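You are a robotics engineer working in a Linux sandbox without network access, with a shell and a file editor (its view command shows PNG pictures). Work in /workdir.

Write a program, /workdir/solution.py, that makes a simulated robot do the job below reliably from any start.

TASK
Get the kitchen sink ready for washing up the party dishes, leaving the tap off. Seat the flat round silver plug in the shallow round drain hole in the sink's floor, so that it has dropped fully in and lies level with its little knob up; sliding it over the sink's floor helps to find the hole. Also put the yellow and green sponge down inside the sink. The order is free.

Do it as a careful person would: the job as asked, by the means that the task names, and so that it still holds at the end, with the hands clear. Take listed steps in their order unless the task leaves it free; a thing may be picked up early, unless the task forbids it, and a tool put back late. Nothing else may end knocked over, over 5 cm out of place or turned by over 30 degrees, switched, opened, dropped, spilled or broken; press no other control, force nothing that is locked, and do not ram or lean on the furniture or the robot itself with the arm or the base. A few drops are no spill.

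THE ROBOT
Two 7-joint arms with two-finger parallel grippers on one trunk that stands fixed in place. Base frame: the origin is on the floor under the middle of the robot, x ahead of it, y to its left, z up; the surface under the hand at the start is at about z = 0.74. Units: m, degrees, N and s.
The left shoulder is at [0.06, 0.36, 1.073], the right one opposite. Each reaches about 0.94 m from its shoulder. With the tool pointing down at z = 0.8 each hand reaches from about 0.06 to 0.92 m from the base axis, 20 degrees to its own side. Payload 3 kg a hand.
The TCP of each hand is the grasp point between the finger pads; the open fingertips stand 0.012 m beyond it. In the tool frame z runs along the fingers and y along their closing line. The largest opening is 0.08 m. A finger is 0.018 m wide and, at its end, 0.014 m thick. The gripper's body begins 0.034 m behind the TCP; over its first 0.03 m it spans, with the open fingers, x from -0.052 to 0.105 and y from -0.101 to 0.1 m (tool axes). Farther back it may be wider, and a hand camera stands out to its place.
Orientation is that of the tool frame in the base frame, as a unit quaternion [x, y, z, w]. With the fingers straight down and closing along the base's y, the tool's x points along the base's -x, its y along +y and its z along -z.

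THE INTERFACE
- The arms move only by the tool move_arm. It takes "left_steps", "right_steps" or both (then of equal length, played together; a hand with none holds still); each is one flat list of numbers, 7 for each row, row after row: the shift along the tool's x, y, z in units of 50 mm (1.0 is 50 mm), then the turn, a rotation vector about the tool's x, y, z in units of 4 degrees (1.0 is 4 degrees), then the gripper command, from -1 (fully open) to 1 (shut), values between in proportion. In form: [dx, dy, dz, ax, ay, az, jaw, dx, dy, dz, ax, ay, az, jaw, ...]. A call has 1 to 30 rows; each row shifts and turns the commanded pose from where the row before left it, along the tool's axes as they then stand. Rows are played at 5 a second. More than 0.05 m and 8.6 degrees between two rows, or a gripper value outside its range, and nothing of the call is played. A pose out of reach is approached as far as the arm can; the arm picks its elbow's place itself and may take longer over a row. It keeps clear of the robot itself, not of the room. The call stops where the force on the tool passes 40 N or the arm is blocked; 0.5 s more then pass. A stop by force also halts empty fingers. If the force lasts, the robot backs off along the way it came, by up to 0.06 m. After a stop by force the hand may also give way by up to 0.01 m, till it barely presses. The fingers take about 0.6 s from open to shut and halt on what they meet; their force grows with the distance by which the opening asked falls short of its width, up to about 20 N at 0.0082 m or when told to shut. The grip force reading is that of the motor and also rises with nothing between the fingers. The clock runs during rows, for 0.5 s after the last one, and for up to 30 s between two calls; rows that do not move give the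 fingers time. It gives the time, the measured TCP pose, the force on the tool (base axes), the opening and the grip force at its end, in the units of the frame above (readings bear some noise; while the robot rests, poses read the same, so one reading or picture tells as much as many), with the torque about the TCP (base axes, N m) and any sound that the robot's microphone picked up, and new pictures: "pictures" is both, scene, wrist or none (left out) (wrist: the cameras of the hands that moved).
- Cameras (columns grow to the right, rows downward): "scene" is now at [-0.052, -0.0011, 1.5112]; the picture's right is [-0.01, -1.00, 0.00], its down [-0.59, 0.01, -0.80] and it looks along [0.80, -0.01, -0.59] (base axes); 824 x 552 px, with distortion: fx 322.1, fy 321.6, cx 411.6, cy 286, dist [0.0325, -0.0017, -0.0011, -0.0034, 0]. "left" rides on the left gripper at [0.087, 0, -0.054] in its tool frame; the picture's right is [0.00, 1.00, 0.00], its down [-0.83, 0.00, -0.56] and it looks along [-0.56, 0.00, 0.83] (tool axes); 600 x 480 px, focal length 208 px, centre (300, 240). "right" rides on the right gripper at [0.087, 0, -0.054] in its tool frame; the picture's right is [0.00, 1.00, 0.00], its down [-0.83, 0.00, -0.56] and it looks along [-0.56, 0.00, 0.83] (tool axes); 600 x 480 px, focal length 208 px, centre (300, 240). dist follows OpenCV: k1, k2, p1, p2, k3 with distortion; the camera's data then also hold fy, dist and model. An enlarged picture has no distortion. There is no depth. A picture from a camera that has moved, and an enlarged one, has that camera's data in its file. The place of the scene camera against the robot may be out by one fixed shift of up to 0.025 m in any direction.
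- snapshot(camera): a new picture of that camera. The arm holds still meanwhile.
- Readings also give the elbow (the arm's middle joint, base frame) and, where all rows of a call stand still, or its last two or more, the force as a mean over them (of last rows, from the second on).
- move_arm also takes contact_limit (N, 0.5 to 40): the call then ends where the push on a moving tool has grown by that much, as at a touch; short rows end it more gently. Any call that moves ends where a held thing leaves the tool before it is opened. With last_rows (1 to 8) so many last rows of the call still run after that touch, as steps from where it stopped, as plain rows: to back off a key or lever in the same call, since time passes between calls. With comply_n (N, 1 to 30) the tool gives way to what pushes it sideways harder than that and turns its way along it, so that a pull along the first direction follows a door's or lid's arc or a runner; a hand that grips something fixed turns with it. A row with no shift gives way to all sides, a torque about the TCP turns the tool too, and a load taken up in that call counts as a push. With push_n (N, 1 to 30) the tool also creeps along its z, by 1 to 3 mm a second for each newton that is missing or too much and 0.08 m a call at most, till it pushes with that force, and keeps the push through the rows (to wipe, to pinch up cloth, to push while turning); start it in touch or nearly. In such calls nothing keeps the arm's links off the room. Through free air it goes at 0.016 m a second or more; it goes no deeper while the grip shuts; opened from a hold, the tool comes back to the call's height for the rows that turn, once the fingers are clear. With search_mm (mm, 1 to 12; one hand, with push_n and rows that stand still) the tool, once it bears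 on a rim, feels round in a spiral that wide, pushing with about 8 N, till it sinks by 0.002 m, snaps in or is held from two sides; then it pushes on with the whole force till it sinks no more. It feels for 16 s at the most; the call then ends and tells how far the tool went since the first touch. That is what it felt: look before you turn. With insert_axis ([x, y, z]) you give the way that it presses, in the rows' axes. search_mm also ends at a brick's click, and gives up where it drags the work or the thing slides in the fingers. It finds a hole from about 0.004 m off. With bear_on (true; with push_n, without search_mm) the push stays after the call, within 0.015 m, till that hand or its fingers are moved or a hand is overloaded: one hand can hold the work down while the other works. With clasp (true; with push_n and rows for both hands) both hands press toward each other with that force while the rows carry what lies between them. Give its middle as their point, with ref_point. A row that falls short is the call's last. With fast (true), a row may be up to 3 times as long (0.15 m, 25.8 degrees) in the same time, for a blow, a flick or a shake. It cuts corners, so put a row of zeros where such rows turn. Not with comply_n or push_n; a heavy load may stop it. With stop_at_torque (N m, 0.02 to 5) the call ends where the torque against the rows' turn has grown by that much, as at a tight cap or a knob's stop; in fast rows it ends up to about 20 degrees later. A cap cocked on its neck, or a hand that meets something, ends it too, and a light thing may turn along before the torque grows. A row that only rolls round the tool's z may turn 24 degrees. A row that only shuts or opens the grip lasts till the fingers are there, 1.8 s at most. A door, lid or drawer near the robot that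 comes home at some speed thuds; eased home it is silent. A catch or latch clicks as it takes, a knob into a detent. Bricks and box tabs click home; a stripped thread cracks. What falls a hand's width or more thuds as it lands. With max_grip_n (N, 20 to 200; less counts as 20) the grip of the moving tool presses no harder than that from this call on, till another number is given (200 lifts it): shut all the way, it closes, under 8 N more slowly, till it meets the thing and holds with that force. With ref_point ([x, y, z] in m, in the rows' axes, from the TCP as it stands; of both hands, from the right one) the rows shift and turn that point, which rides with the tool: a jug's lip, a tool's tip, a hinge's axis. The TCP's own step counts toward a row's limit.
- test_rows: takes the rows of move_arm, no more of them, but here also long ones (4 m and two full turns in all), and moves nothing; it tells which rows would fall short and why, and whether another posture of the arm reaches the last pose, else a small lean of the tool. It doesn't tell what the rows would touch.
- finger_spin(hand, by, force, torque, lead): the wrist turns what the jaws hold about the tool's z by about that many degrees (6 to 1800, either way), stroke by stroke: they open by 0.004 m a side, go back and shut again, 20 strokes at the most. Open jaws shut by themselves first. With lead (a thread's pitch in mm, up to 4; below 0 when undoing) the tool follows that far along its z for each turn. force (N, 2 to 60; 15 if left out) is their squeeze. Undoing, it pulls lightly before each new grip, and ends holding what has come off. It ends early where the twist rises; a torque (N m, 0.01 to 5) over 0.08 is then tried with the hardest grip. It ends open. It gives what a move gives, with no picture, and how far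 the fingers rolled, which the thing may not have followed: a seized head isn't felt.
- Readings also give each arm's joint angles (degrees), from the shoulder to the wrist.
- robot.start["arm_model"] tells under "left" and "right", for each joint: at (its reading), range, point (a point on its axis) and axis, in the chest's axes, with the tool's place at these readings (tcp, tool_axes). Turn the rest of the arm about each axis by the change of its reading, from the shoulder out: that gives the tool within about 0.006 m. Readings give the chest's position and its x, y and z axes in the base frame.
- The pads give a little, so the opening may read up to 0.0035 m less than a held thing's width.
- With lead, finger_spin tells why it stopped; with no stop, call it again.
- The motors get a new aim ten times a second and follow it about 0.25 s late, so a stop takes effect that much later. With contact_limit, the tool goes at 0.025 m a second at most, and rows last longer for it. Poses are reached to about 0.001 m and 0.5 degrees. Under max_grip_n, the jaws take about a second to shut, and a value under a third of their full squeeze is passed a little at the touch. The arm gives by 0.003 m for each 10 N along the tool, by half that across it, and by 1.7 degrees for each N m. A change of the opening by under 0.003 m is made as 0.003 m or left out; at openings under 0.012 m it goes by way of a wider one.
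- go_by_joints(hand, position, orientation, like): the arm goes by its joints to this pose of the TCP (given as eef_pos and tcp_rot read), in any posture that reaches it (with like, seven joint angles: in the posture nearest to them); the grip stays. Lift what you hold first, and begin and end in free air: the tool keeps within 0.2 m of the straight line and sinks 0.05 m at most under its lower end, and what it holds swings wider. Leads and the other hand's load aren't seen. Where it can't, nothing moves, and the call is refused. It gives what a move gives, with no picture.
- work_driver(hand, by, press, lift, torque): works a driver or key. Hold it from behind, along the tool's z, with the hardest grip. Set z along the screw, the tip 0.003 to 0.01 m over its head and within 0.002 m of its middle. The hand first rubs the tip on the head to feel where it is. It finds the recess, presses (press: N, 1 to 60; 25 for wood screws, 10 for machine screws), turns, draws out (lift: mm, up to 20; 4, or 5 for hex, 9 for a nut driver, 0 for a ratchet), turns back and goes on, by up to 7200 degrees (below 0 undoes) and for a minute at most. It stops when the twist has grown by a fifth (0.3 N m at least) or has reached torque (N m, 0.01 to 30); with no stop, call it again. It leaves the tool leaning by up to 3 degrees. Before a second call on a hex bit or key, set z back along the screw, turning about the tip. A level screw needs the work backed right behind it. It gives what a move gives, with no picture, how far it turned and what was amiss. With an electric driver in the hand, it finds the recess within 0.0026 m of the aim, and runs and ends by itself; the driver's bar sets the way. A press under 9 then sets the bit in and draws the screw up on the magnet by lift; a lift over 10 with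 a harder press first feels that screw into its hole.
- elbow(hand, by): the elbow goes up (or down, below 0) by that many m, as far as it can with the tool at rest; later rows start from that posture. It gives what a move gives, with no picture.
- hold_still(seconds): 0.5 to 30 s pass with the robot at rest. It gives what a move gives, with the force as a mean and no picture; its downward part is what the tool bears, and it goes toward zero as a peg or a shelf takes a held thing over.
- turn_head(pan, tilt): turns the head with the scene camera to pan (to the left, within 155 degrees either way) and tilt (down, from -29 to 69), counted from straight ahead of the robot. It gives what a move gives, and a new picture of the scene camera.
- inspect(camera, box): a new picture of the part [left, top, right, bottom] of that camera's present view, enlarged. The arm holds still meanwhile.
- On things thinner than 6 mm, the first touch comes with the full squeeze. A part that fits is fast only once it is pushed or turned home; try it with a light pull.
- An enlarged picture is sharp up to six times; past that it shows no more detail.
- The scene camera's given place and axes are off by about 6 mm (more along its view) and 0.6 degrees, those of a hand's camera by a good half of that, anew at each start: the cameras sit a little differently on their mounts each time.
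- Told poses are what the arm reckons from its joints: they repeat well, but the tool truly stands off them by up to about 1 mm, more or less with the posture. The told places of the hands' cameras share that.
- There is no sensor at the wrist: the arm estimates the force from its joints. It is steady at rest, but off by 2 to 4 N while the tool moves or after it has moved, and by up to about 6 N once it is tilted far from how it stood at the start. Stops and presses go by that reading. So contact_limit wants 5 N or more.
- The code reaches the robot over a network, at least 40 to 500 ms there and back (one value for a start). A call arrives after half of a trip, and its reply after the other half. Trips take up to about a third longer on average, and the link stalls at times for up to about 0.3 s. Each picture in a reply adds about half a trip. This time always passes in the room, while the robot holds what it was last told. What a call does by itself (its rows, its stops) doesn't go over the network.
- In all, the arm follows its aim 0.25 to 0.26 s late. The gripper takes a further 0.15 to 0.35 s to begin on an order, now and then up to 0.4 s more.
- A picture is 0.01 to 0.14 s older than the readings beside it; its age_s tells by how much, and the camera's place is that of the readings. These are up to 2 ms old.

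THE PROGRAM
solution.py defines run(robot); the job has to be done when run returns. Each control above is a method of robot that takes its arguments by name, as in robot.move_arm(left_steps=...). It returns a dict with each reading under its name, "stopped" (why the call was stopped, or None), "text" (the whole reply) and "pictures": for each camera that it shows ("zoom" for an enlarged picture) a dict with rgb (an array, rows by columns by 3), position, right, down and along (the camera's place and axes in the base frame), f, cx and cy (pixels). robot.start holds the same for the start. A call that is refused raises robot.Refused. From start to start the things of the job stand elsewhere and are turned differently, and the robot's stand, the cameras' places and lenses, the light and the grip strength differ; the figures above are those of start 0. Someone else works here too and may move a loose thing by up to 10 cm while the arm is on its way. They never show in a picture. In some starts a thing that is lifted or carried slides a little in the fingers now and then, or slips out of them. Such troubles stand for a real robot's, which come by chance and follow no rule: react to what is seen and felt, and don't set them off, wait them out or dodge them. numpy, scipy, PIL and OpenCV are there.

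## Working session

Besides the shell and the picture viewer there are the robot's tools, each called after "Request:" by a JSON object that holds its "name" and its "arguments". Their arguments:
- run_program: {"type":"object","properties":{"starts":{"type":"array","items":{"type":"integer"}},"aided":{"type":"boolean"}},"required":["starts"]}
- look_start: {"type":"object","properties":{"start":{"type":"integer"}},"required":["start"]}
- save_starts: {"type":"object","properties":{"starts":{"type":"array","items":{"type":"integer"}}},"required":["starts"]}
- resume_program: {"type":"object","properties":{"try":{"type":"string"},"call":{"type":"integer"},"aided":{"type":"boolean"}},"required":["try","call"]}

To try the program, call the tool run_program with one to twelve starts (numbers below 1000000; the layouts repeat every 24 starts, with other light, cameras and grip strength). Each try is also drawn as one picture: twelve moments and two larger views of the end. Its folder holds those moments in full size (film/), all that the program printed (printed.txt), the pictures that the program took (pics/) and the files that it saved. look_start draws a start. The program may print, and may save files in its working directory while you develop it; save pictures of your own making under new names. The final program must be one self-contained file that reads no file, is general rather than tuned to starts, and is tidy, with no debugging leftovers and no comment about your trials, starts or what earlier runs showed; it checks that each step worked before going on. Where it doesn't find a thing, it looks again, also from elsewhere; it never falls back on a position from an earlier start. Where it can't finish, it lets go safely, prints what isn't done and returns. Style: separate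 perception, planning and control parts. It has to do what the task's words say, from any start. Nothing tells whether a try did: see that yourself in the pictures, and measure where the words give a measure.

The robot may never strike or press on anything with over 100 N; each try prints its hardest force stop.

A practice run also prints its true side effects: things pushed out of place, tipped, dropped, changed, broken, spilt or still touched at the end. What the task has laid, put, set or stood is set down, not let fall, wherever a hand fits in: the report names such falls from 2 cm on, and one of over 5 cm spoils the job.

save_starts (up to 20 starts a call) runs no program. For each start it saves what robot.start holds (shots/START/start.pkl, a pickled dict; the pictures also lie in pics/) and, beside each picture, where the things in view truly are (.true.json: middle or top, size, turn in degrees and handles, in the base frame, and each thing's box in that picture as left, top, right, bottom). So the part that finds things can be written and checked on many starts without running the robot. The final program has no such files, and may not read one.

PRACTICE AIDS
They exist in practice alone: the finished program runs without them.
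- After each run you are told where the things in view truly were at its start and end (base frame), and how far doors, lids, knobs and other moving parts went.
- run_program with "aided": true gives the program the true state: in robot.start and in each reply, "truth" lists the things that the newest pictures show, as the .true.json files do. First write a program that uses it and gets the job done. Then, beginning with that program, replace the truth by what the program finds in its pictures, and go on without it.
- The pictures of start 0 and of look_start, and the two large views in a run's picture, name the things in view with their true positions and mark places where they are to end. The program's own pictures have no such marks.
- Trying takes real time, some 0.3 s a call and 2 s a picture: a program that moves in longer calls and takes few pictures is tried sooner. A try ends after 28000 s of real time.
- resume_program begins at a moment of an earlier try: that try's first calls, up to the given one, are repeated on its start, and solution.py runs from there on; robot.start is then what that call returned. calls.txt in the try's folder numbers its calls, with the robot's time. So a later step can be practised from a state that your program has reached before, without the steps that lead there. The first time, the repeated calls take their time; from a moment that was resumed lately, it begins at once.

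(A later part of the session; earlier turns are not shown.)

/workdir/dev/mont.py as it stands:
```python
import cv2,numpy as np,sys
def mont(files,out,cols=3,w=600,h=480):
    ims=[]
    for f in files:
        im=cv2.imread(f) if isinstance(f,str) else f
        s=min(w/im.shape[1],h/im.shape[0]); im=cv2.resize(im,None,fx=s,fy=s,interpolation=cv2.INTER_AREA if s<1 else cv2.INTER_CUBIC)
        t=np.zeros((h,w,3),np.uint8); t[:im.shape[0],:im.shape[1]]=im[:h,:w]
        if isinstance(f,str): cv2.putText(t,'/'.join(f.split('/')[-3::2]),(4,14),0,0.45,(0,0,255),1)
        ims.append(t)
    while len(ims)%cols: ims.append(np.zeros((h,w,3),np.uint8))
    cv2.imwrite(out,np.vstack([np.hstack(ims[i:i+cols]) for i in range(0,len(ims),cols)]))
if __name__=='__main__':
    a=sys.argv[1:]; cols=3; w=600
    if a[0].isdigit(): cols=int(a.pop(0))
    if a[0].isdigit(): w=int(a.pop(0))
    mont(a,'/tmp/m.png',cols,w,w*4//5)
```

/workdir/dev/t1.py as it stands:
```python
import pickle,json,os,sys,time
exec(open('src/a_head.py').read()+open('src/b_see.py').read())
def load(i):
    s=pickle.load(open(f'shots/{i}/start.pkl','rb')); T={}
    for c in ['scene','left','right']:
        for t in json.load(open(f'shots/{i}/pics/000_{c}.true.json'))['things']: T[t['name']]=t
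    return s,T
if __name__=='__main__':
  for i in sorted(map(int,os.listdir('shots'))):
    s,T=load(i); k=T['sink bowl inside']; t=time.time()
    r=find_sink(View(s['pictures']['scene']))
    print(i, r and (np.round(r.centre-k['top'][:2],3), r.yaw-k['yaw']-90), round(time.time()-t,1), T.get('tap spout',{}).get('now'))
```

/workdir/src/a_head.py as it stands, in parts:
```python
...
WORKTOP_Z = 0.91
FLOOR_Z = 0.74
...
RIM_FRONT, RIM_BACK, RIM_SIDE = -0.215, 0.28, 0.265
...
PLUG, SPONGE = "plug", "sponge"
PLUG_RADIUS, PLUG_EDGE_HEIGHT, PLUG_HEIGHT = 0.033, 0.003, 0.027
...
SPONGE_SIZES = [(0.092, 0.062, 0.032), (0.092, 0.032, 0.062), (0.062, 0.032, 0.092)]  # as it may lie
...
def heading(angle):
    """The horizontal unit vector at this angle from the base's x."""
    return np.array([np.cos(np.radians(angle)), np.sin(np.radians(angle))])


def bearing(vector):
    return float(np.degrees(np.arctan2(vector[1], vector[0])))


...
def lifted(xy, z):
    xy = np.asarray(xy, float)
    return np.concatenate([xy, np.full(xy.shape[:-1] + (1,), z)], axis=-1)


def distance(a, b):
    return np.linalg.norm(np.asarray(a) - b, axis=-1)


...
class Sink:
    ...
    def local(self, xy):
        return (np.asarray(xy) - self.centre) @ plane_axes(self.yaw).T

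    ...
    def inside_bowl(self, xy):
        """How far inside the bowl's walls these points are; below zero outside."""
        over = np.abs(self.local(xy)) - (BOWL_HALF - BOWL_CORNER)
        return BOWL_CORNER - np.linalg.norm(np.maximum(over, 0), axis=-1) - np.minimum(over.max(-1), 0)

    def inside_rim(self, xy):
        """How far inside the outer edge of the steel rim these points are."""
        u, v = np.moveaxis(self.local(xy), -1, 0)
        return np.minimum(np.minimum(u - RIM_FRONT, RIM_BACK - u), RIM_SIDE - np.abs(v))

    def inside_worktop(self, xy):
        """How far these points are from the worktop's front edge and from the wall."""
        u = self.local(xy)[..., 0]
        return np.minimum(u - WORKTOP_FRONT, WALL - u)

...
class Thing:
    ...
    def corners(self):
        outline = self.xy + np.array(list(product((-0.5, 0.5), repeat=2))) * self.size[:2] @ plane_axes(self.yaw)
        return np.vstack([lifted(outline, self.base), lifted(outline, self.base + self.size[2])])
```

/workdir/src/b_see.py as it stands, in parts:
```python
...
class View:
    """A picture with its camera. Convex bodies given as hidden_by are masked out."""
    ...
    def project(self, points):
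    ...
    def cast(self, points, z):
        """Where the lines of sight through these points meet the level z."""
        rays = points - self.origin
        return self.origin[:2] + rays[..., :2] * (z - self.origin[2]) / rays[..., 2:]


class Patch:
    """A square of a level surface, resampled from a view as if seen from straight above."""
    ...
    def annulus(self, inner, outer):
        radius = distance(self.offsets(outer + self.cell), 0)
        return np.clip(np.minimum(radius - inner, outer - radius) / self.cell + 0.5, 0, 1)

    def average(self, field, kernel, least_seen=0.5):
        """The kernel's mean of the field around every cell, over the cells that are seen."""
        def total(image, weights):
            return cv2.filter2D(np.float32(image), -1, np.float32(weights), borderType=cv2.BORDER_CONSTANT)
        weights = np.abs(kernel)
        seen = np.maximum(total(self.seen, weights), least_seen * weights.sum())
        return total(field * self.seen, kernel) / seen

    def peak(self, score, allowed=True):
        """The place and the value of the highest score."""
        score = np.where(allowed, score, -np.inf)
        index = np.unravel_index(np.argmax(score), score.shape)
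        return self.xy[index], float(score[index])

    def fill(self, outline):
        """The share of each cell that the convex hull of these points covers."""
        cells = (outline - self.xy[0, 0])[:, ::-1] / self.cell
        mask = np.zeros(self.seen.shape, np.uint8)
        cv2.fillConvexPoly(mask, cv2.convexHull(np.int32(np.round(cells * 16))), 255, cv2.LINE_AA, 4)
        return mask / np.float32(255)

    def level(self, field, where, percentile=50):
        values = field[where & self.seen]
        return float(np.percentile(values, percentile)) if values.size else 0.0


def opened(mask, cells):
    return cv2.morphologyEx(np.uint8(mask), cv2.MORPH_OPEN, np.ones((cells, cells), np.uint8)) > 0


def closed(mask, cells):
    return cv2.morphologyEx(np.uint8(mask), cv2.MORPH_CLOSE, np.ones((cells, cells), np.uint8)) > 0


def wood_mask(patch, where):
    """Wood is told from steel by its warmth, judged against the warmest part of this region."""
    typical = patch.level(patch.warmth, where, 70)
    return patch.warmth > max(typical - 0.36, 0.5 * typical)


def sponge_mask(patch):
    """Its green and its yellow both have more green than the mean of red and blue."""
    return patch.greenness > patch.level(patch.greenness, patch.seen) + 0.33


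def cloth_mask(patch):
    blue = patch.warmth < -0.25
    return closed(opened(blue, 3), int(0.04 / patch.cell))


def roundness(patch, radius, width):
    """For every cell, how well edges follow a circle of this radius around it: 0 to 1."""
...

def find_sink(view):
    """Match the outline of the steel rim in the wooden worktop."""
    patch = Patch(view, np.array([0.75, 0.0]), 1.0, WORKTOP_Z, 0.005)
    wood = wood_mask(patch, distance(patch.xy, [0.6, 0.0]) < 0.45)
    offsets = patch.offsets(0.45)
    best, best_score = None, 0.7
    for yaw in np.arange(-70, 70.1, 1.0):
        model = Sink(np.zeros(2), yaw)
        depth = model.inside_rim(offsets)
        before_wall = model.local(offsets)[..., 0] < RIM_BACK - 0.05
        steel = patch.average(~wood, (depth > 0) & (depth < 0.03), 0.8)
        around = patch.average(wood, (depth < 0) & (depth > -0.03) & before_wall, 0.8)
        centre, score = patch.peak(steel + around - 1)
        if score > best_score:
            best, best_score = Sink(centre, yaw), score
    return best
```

View /tmp/m.png

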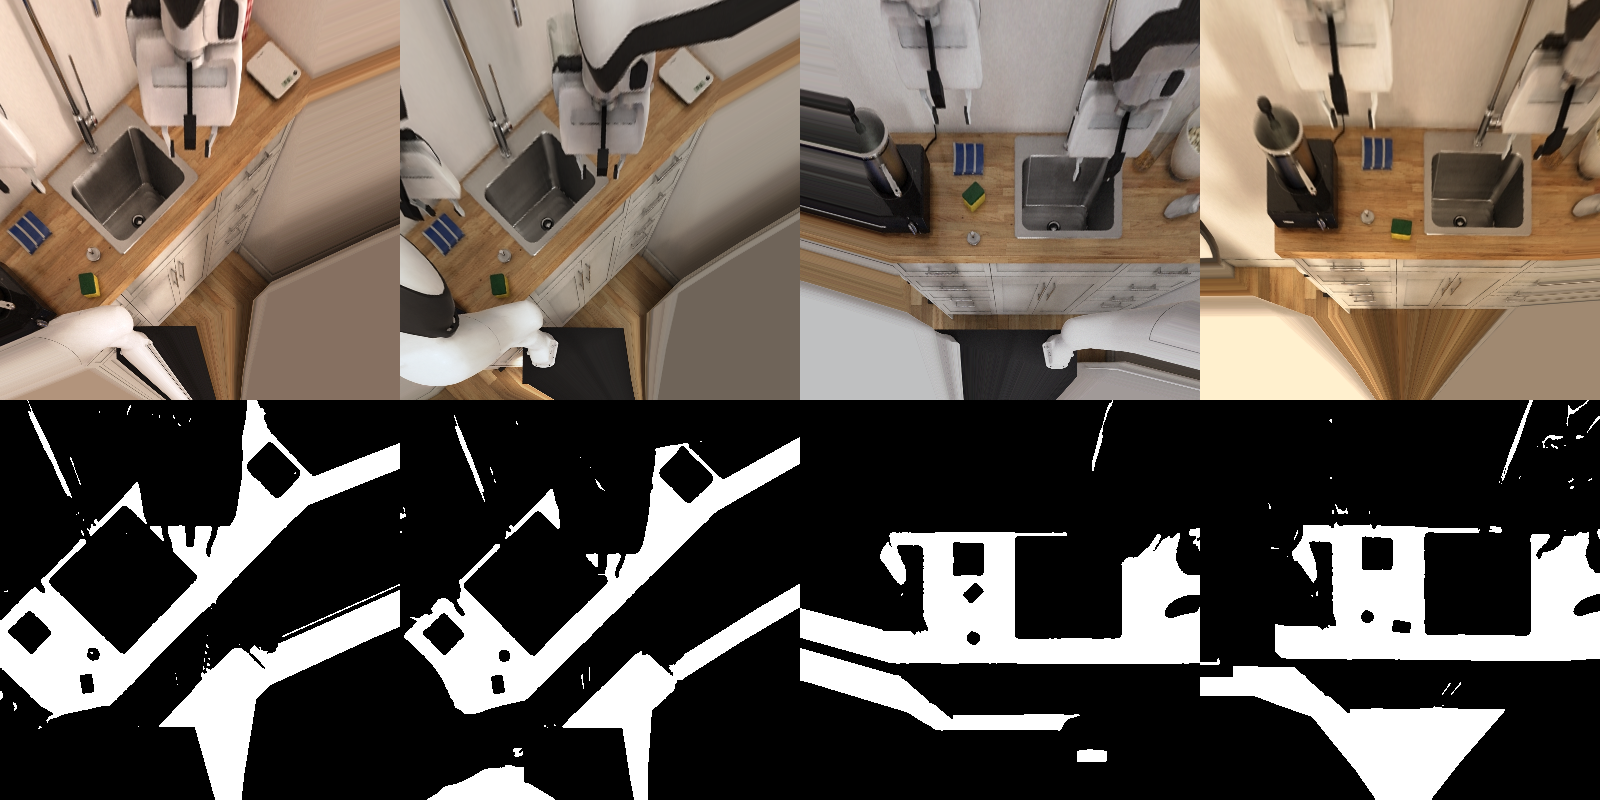

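```bash
cd /workdir; python3 - <<'E'
s=open('src/b_see.py').read()
s=s[:s.index('def find_sink')]+'''def find_sink(view):
    """Match the outline of the steel rim in the wooden worktop."""
    patch = Patch(view, np.array([0.75, 0.0]), 1.0, WORKTOP_Z, 0.007)
    wood = wood_mask(patch, distance(patch.xy, [0.6, 0.0]) < 0.45)
    offsets = patch.offsets(0.5)
    best, best_score = None, 0.6
    for yaw in np.arange(-70, 70.1, 1.0):
        model = Sink(np.zeros(2), yaw)
        depth = model.inside_rim(offsets)
        beside = (depth < 0) & (model.local(offsets)[..., 0] < RIM_BACK - 0.05)
        steel = patch.average(~wood, (depth > 0) & (depth < 0.03), 0.8)
        around = patch.average(wood, beside * ((depth > -0.03) * 1.0 + (depth > -0.09)), 0.8)
        centre, score = patch.peak(steel + around - 1)
        if score > best_score:
            best, best_score = Sink(centre, yaw), score
    return best


def search_area(sink, patch, near, reach, in_bowl):
    """The cells of the bowl's floor, or of the worktop, within reach of a point."""
    if in_bowl:
        past_rim = sink.inside_bowl(patch.view.cast(lifted(patch.xy, patch.z), WORKTOP_Z)) > 0
        surface = (sink.inside_bowl(patch.xy) > 0.01) & past_rim
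    else:
        surface = (sink.inside_worktop(patch.xy) > 0) & (sink.inside_bowl(patch.xy) < 0)
    return surface & patch.seen & (distance(patch.xy, near) < reach)


def find_plug_on_worktop(view, sink, near, reach):
    """The plug is a round grey spot in the wood."""
    patch = Patch(view, near, reach + 0.07, WORKTOP_Z + PLUG_EDGE_HEIGHT)
    worktop = (sink.inside_worktop(patch.xy) > 0) & (sink.inside_rim(patch.xy) < 0)
    wood = wood_mask(patch, worktop)
    dark = patch.brightness < patch.level(patch.brightness, wood & worktop) - 0.9
    grey = ~(wood | dark | sponge_mask(patch) | cloth_mask(patch))
    spot = (patch.average(grey, patch.annulus(-1, PLUG_RADIUS - 0.002))
            - patch.average(grey, patch.annulus(PLUG_RADIUS + 0.002, PLUG_RADIUS + 0.014)))
    score = spot + roundness(patch, PLUG_RADIUS, 0.005)
    xy, best = patch.peak(score, search_area(sink, patch, near, reach, False))
    return xy, best, patch, score, grey


def find_sponge(view, sink, near, reach, in_bowl):
    """Fit the outline of a box, as the camera would see it, to the largest green and yellow spot."""
    base = FLOOR_Z if in_bowl else WORKTOP_Z
    patch = Patch(view, near, reach + 0.1, base + 0.02)
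    count, labels, stats, _ = cv2.connectedComponentsWithStats(
        np.uint8(closed(opened(sponge_mask(patch) & patch.seen, 3), 5)))
    area = search_area(sink, patch, near, reach, in_bowl)
    sizes = np.bincount(labels[area], minlength=count)[1:] * patch.cell ** 2
    if not sizes.size or sizes.max() < 0.001:
        return None
    middle = patch.xy[labels == 1 + np.argmax(sizes)].mean(0)
    typical = patch.level(patch.greenness, patch.seen)
    patch = Patch(view, middle, 0.12, base + 0.02, max(patch.cell, 0.001))
    spot = closed(opened(patch.greenness > typical + 0.33, 3), 5) & patch.seen

    def sponge(size, values):
        return Thing(SPONGE, middle + values[:2] / 1000, base, size, values[2])

    def misfit(values, size):
        outline = patch.fill(view.cast(sponge(size, values).corners(), patch.z)) * patch.seen
        return 1 - np.minimum(outline, spot).sum() / max(np.maximum(outline, spot).sum(), 1)

    fits = []
    for handicap, size in zip((0, 0.06, 0.06), SPONGE_SIZES):
        start = min((np.array([0.0, 0.0, yaw]) for yaw in range(0, 180, 10)), key=lambda v: misfit(v, size))
        fit = minimize(misfit, start, (size,), "Nelder-Mead",
                       options=dict(initial_simplex=start + 8 * np.eye(4, 3), xatol=0.3, fatol=0.001))
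        fits.append((fit.fun + handicap, sponge(size, fit.x)))
    error, best = min(fits, key=lambda fit: fit[0])
    return best, [round(f[0], 2) for f in fits], patch, spot


'''
open('src/b_see.py','w').write(s)
E
cat > dev/t2.py <<'E'
exec(open('dev/t1.py').read().split("if __name__")[0])
def hand_parts(p,R,w):
    out=[]
    for sg in (-1,1):
        pts=[[x,sg*(w/2+y),z] for x in(-0.016,0.016) for y,z in[(-0.004,0.017),(0.019,0.017),(-0.004,-0.05),(0.033,-0.05)]]
        out.append(p+np.array(pts)@R.T)
    out.append(p+np.array([[x,y,z] for x in(0.036,-0.05) for y in(-0.11,0.11) for z in(-0.03,-0.06)])@R.T)
    return out
def syaw(t):
    c=np.array(t['corners'])[:,:2]; e=max([c[1]-c[0],c[2]-c[1]],key=np.linalg.norm); return bearing(e)
o=[]
for i in sorted(map(int,os.listdir('shots'))):
    s,T=load(i); k=T['sink bowl inside']
    sk=find_sink(View(s['pictures']['scene'])); line='%2d sink %s %d'%(i,np.round(sk.centre-k['top'][:2],3),sk.yaw-k['yaw']-90)
    for c in ('scene','left','right'):
        v=View(s['pictures'][c],[] if c=='scene' else hand_parts(np.array(s[c+'_eef_pos']),Rotation.from_quat(s[c+'_tcp_rot']).as_matrix(),0.08))
        near,reach=(sk.centre,0.9) if c=='scene' else (np.array(s[c+'_eef_pos'][:2])+[0.1,0],0.4)
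        xy,b,p,sc,g=find_plug_on_worktop(v,sk,near,reach)
        sec=p.peak(sc,search_area(sk,p,near,reach,False)&(distance(p.xy,T['plug']['centre'][:2])>0.05))[1]
        e=(xy-T['plug']['centre'][:2])*1000
        line+=' |%s P %s %.2f/%.2f'%(c[0],'%3.0f,%3.0f'%tuple(e) if abs(e).max()<60 else '   --  ',b,sec)
        r=find_sponge(v,sk,near,reach,False)
        if r: line+=' S %3.0f,%3.0f,%3.0f'%(*((r[0].xy-T['sponge']['centre'][:2])*1000),(r[0].yaw-syaw(T['sponge'])+90)%180-90)+' %.2f %.2f'%(r[1][0],min(r[1][1:]))
    print(line)
E
time python3 dev/t2.py
```

```text
 0 sink [-0.007  0.011] -1 |s P   9, 11 1.40/1.03 S   2, 10,  1 0.06 0.27 |l P  -1, -3 1.60/0.86 S  -1, -2, -0 0.04 0.23 |r P    --   0.93/0.93 S  -1,  9, -0 0.03 0.24
 1 sink [ 0.007 -0.022] -1 |s P  25, -6 1.45/1.10 S  28, -3, -2 0.06 0.24 |l P   4, -1 1.48/0.67 S   6, -0, -1 0.04 0.28 |r P   1,-13 1.56/0.92
 2 sink [ 0.    -0.009] 0 |s P  11,-12 1.70/1.03 S   7,-12,  1 0.05 0.24 |l P  -4, -2 1.62/0.74 S  -6, -2,  1 0.04 0.25 |r P  -4,  5 1.45/1.01
 3 sink [0.007 0.013] 0 |s P  15, 14 1.54/1.03 S  14, 15,  4 0.07 0.26 |l P  -7,  1 1.56/0.72 S -11, -1,  4 0.07 0.25 |r P   1, -9 1.40/0.93
 4 sink [ 0.   -0.01] 1 |s P   6, -2 1.33/1.03 S  -0,  2, -1 0.05 0.32 |l P   2,  0 1.45/0.83 S  -1,  2, -1 0.05 0.22 |r P    --   0.90/0.90
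 5 sink [ 0.014 -0.002] -1 |s P  24,  3 1.48/0.98 S  21,  1,  2 0.07 0.22 |l P   0,  1 1.54/0.71 S  -3, -1,  1 0.05 0.19 |r P  -2, -0 1.49/0.91
 6 sink [-0.007 -0.001] 0 |s P  10,  2 1.56/1.06 S   4, -1, -1 0.05 0.13 |l P  -3, -6 1.54/0.78 S  -2, -4, -0 0.05 0.20 |r P    --   0.94/0.94 S   3,  2, -1 0.04 0.32
 7 sink [-0.001 -0.011] 0 |s P   8, -1 1.58/0.89 S   1, -5,  1 0.07 0.24 |l P   0,  1 1.57/0.80 S  -0,  1, -0 0.03 0.41 |r P    --   0.93/0.93
 8 sink [ 0.021 -0.008] 1 |s P    --   1.40/1.40 S  28,  1, -2 0.06 0.16 |l P   1, -4 1.55/0.80 S  -0, -5, -0 0.04 0.24 |r P    --   0.89/0.89 S  -1,  4, -2 0.04 0.28
 9 sink [ 0.021 -0.017] -1 |s P  50,  0 1.30/1.30 S  34,  5,  1 0.08 0.17 |l P  -6, -2 1.52/0.72 S  -1, -5, -1 0.04 0.24 |r P    --   0.90/0.90
10 sink [0.014 0.005] 1 |s P  20, 11 1.54/1.06 S  16, 10,  1 0.05 0.22 |l P  -2, -8 1.64/0.86 S  -1, -5,  0 0.04 0.36 |r P    --   0.93/0.93 S   3, -4,  1 0.04 0.20
11 sink [ 0.014 -0.01 ] 1 |s P  29,  1 1.49/1.05 S  22,  3,  0 0.05 0.18 |l P  -4,  3 1.51/0.67 S   0, -0, -0 0.07 0.28 |r P   8,  2 1.34/0.88
12 sink [-0.021 -0.002] 1 |s P -12, -5 1.53/0.99 S -16, -6, -1 0.07 0.26 |l P  -4, -2 1.64/0.68 S  -7, -2, -0 0.03 0.24 |r P    --   0.82/0.82 S   5, 10,  1 0.05 0.35
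13 sink [ 0.   -0.03] 1 |s P   6,-25 1.39/1.05 S   3,-24,  1 0.05 0.16 |l P  -1,  1 1.33/0.60 S  -0,  1, -0 0.05 0.33 |r P   4,  3 1.20/0.83 S  -0,  6,  0 0.02 0.21
14 sink [ 0.    -0.003] 1 |s P  10, -6 1.44/1.03 S   6, -5,  1 0.05 0.23 |l P  -0,  1 1.54/0.68 S  -1,  1,  0 0.06 0.23 |r P   6, -7 1.35/0.85 S   6,-12, -0 0.04 0.33
15 sink [-0.007 -0.016] 1 |s P   2,-13 1.53/1.03 S  -3,-14, -1 0.05 0.26 |l P  -6, -1 1.57/0.88 S  -7, -2,  0 0.04 0.21 |r P   0,-11 1.37/0.85
16 sink [ 0.014 -0.029] 1 |s P  32,-14 1.42/1.04 S  21,-13,  1 0.06 0.26 |l P    --   0.94/0.94 |r P    --   0.88/0.88 S   0, -1,  3 0.06 0.27
17 sink [ 0.007 -0.009] -1 |s P  38, 10 1.38/1.02 S  26,  9,  0 0.08 0.25 |l P   3, -1 1.53/0.69 S   0, -0, -1 0.06 0.37 |r P    --   0.90/0.90
18 sink [ 0.028 -0.001] 1 |s P  42,  3 1.32/0.97 S  34,  7, -0 0.05 0.21 |l P    --   0.77/0.77 S   5, -2, -1 0.03 0.16 |r P    --   0.82/0.82
19 sink [ 0.007 -0.008] -1 |s P  22, 11 1.58/1.04 S  20,  5,  1 0.06 0.25 |l P  -3, -3 1.53/0.70 S  -2, -4,  0 0.03 0.22 |r P    --   0.92/0.92 S  -3, -4, -0 0.06 0.20
20 sink [ 0.007 -0.022] 1 |s P  13,-11 1.61/1.04 S  12, -8,  2 0.04 0.25 |l P  -5,  1 1.64/0.87 S  -7, -2,  1 0.05 0.26 |r P   7, -2 1.44/0.91
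21 sink [ 0.007 -0.001] 1 |s P  16,  3 1.47/1.05 S  12,  7, -1 0.05 0.27 |l P  -6, -4 1.55/0.71 S  -6, -3,  0 0.04 0.17 |r P  -3, -3 1.33/0.87
22 sink [-0.014  0.005] 1 |s P  -7,  7 1.49/1.05 S -13, 12,  1 0.04 0.23 |l P  -3,  3 1.46/0.63 S  -3, -2, -2 0.07 0.20 |r P  -5,  3 1.57/0.88
23 sink [ 0.   -0.03] 1 |s P   9,-16 1.23/1.05 S   0,-14,  1 0.05 0.26 |l P  -9,  2 1.34/0.80 S  -2, -0, -1 0.06 0.30 |r P    --   0.90/0.90 S   1, -2,  0 0.05 0.22
24 sink [0.007 0.011] -1 |s P  27, 28 1.49/1.02 S  22, 26,  1 0.05 0.27 |l P  -1, -1 1.57/0.88 S  -1, -0, -1 0.04 0.30 |r P    --   0.89/0.89 S  -8, -3, -2 0.09 0.27
31 sink [0.013 0.031] 1 |s P  15, 38 1.57/0.99 S   8, 34,  2 0.06 0.24 |l P  -4, -0 1.59/0.74 S  -4, -1,  1 0.03 0.41 |r P    --   0.90/0.90
42 sink [-0.007  0.013] 1 |s P   6, 13 1.33/0.83 S   3, 14, -2 0.04 0.23 |l P    --   0.80/0.80 S  -5, -4, -1 0.09 0.21 |r P    --   0.89/0.89
55 sink [ 0.006 -0.025] 0 |s P   6,-15 1.43/0.93 S   5,-16,  0 0.05 0.25 |l P  -1, -5 1.60/0.69 S   2, -4, -1 0.03 0.30 |r P    --   0.89/0.89
real	1m29.201s
user	1m28.220s
sys	0m1.551s
```

```bash
cd /workdir; cat > dev/t3.py <<'E'
exec(open('dev/t2.py').read().split("o=[]")[0])
o=[]
for i,c in [(8,'scene'),(9,'scene'),(1,'scene'),(23,'scene'),(0,'right'),(13,'right'),(16,'left'),(13,'left')]:
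    s,T=load(i); k=T['sink bowl inside']; sk=Sink(np.array(k['top'][:2]),k['yaw']+90)
    v=View(s['pictures'][c],[] if c=='scene' else hand_parts(np.array(s[c+'_eef_pos']),Rotation.from_quat(s[c+'_tcp_rot']).as_matrix(),0.08))
    near,reach=(sk.centre,0.9) if c=='scene' else (np.array(s[c+'_eef_pos'][:2])+[0.1,0],0.4)
    xy,b,p,sc,g=find_plug_on_worktop(v,sk,near,reach)
    A=search_area(sk,p,near,reach,False)
    x2,sec=p.peak(sc,A&(distance(p.xy,T['plug']['centre'][:2])>0.05))
    im=np.uint8(p.rgb[...,::-1]*(0.4+0.6*p.seen[...,None])).copy(); 
    cv2.circle(im,tuple(np.int32((x2-p.xy[0,0])/p.cell)[::-1].tolist()),int(0.045/p.cell),(0,0,255),2)
    im2=cv2.cvtColor(np.uint8(g*255),cv2.COLOR_GRAY2BGR)
    o.append(np.vstack([cv2.resize(x[::-1,::-1],(450,450))[60:390] for x in(im,im2)]))
cv2.imwrite('/tmp/m.png',np.vstack([np.hstack(o[:4]),np.hstack(o[4:])]))
E
python3 dev/t3.py
```

```text
(no output)
```

View /tmp/m.png

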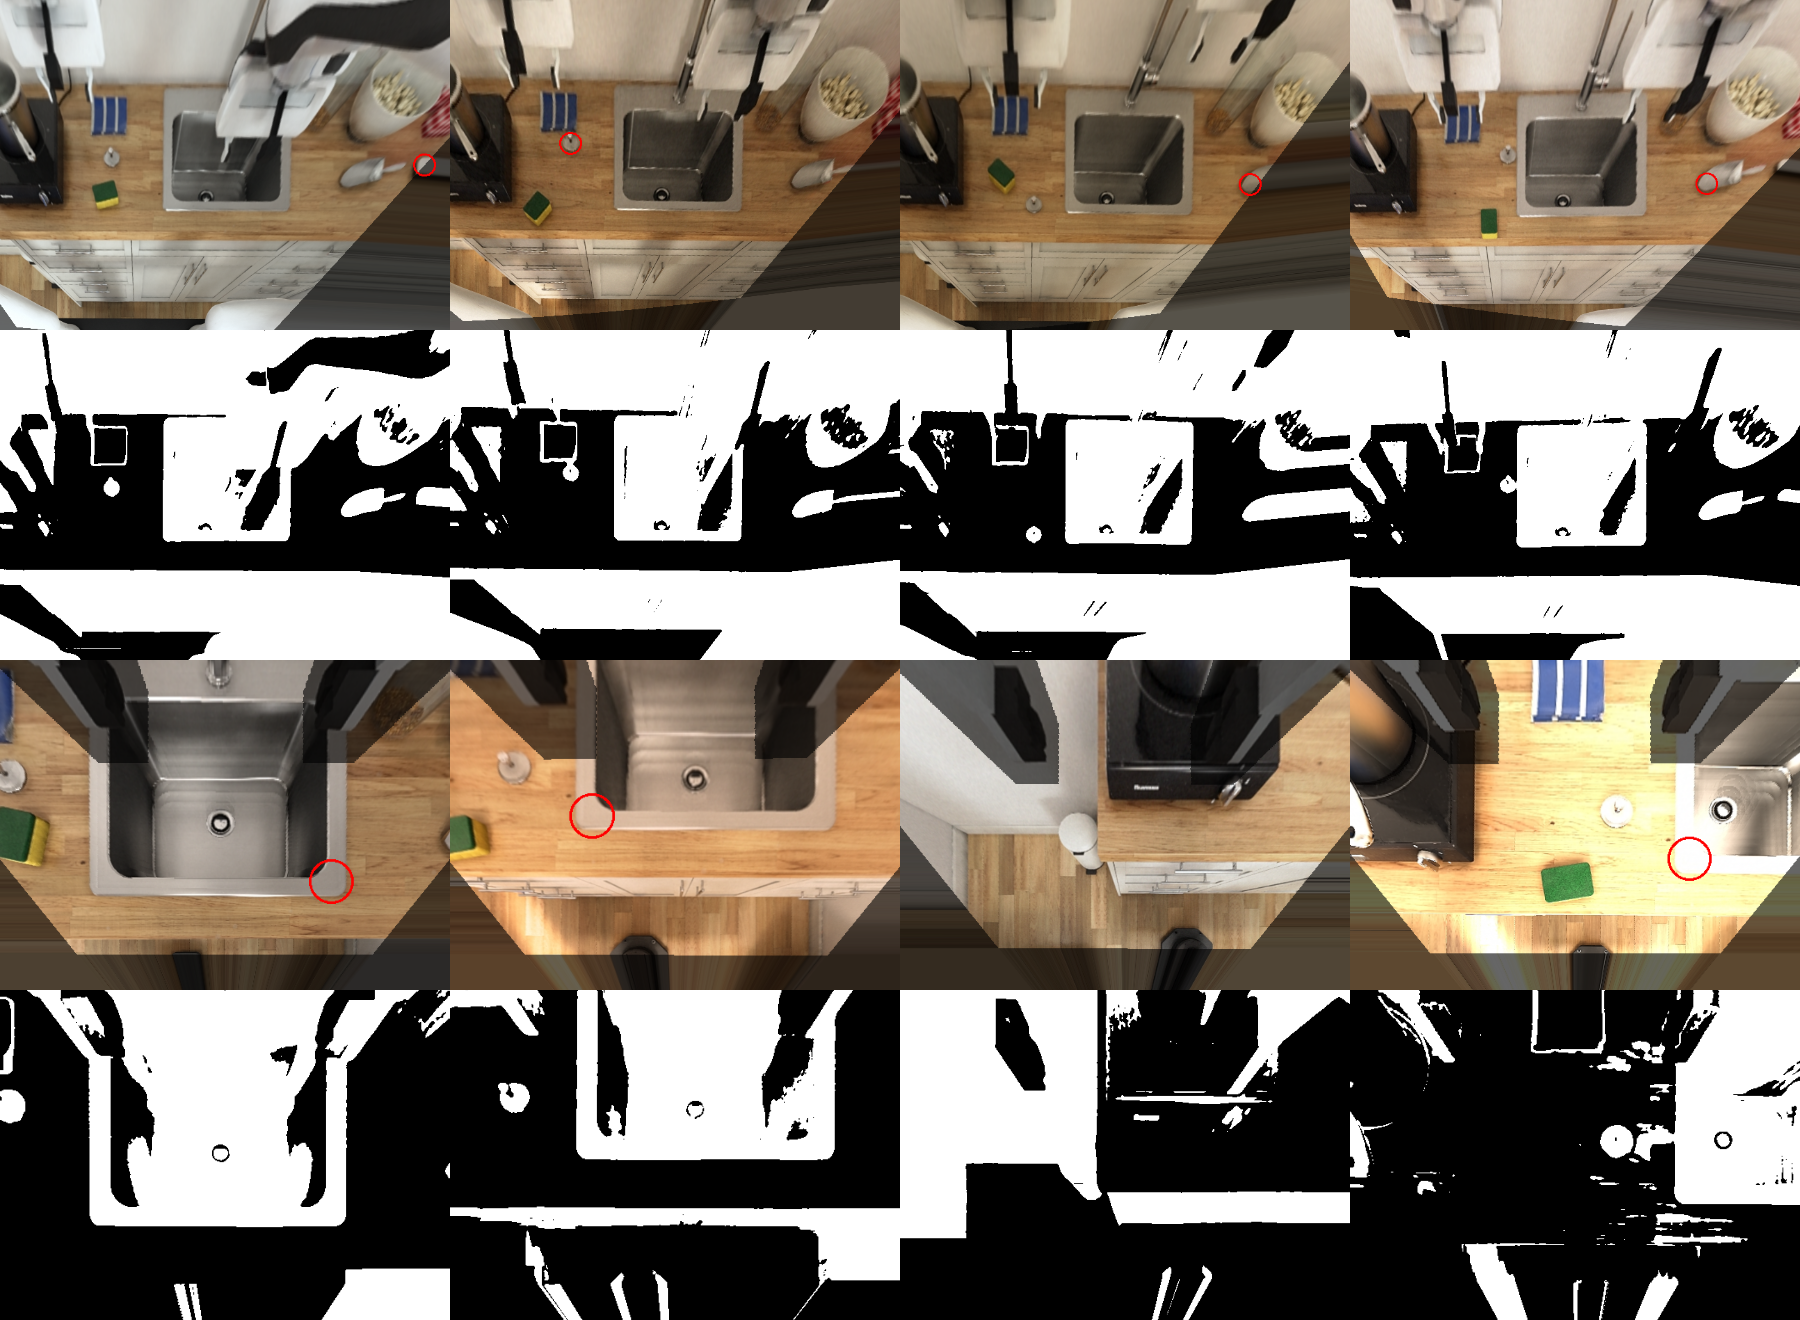

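```bash
cd /workdir; ls runs/008_start13/pics/*.png runs/010_start6/pics/*zoom.png | tr '\n' ' '; python3 dev/mont.py 3 600 runs/009_start18/pics/023_zoom.png runs/009_start18/pics/026_zoom.png $(ls runs/010_start6/pics/*zoom.png | tail -1) $(ls runs/008_start13/pics/*.png | tail -3)
```

```text
runs/008_start13/pics/011_right.png runs/008_start13/pics/015_right.png runs/008_start13/pics/019_right.png runs/008_start13/pics/029_scene.png runs/008_start13/pics/030_zoom.png runs/008_start13/pics/031_left.png runs/008_start13/pics/032_zoom.png runs/010_start6/pics/023_zoom.png runs/010_start6/pics/053_zoom.png 
```

View /tmp/m.png

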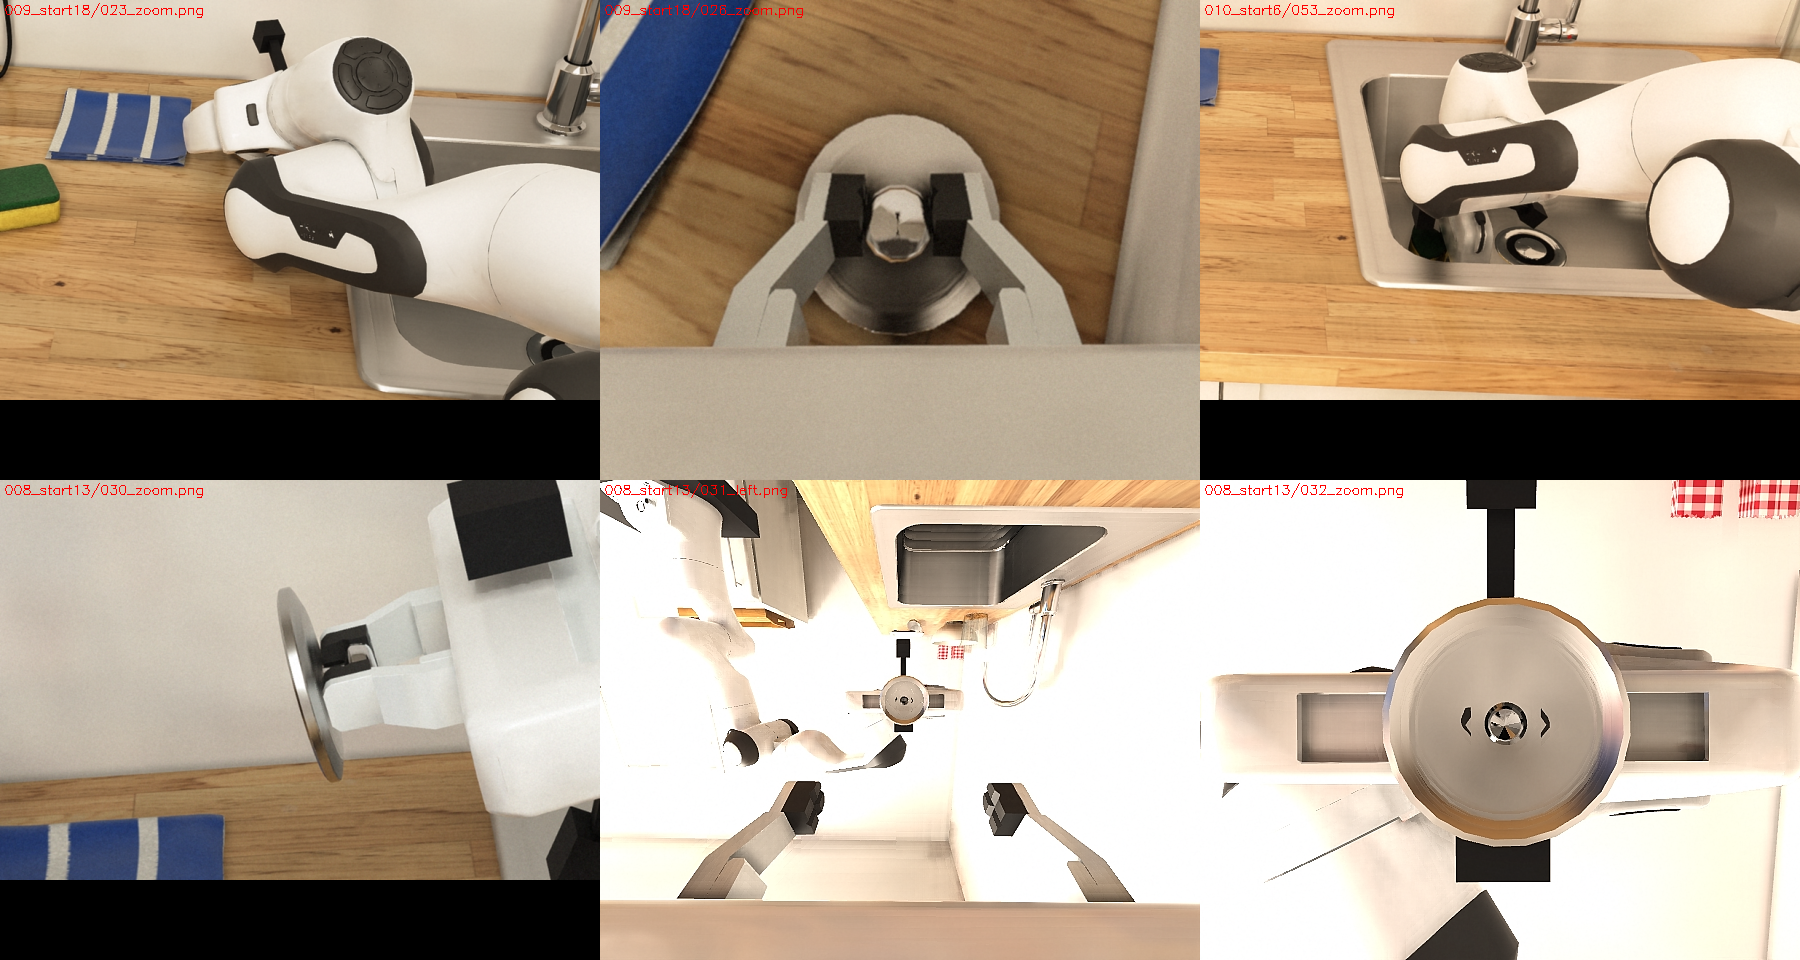

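```bash
cd /workdir; grep -n "" runs/010_start6/printed.txt | cut -c1-150 | tail -9; cat > dev/t4.py <<'E'
exec(open('dev/t1.py').read().split("if __name__")[0])
def pic(f):
    d=json.load(open(f[:-4]+'.json')); d['rgb']=cv2.imread(f)[...,::-1]; return d
o=[]
s,T=load(0); v=View(s['pictures']['scene']); im=cv2.resize(s['pictures']['scene']['rgb'][...,::-1],None,fx=2,fy=2)
def draw(v,im,P,side,k):
    S=np.array([0.06,0.36 if side=='left' else -0.36]); out=lifted(heading(bearing(P[:2]-S)),0); W=P+[0,0,0.207]-0.088*out
    left=np.cross([0,0,1],out)
    for q,c in [(P,(0,0,255)),(P+[0,0,0.207],(0,0,255)),(W,(0,255,0)),(W+0.125*left,(255,0,0)),(W-0.125*left,(0,200,255)),(W+0.055*left,(255,0,0))]:
        cv2.circle(im,tuple(np.int32(v.project(q)*k).tolist()),5,c,-1)
for h in('left','right'): draw(v,im,np.array(s[h+'_eef_pos']),h,2)
d=pic('runs/010_start6/pics/053_zoom.png'); im2=d['rgb'][...,::-1].copy(); draw(View(d),im2,np.array([0.80,-0.275,0.757]),'right',1)
a=im[100:580,350:1400]; b=np.zeros((480,600,3),np.uint8); b[:im2.shape[0]]=im2
cv2.imwrite('/tmp/m.png',np.hstack([a,b]))
E
python3 dev/t4.py
```

```text
58: go [ 0.8   -0.275  0.785] t 74.7 [0.7995, -0.2752, 0.7833] [0.707, -0.707, -0.001, 0.0] F [0.4, 0.4, 1.5] w 0.0183 31.9 
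59:   SPONGE [0.799, -0.275, 0.783] 89.3 0.801
60: go [ 0.8   -0.275  0.745] t 78.1 [0.8001, -0.2749, 0.7569] [0.707, -0.707, -0.001, 0.0] F [2.1, 1.3, 0.8] w 0.0183 31.6 stopped in row 12 (right h
61:   SPONGE [0.8, -0.275, 0.757] -90.0 0.776
62:grip -1 t 81.1 [0.7998, -0.2747, 0.7557] [0.707, -0.707, -0.002, 0.001] F [-0.3, 0.8, 0.2] w 0.08 0.2 
63: go [ 0.8   -0.275  0.85 ] t 82.7 [0.7988, -0.2752, 0.849] [0.707, -0.707, -0.002, 0.001] F [0.0, -1.0, 0.1] w 0.08 0.1 
64:   SPONGE [0.799, -0.275, 0.756] -90.0 0.772
65: go [ 0.78  -0.275  1.   ] t 84.8 [0.7797, -0.2757, 0.9993] [0.707, -0.707, -0.002, 0.001] F [0.7, 0.1, -0.7] w 0.08 0.1 
66:   SPONGE [0.799, -0.275, 0.756] -90.0 0.772Traceback (most recent call last):
  File "/workdir/dev/t4.py", line 13, in <module>
    a=im[100:580,350:1400]; b=np.zeros((480,600,3),np.uint8); b[:im2.shape[0]]=im2
                                                              ~^^^^^^^^^^^^^^^
ValueError: could not broadcast input array from shape (549,824,3) into shape (480,600,3)
```

View /tmp/m.png

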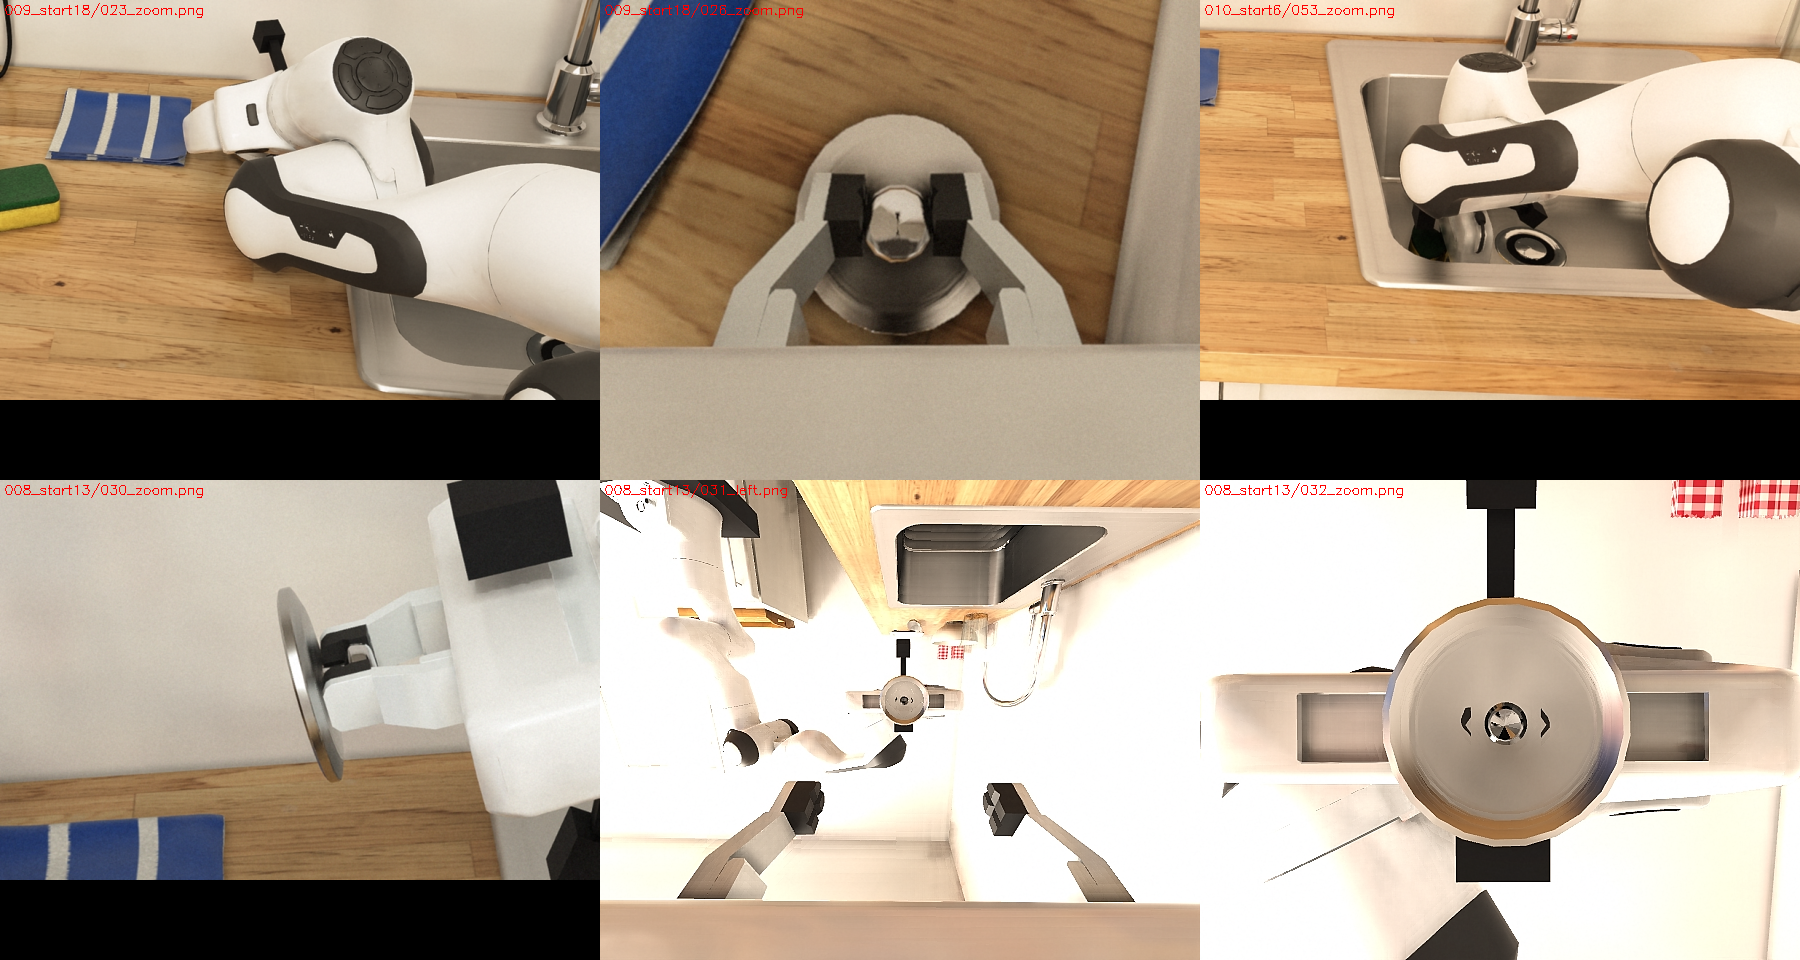

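```bash
cd /workdir; sed -i 's/^a=im\[100.*/a=im[150:450,420:1300]; b=im2[50:350,200:700]/' dev/t4.py; python3 dev/t4.py
```

```text
(no output)
```

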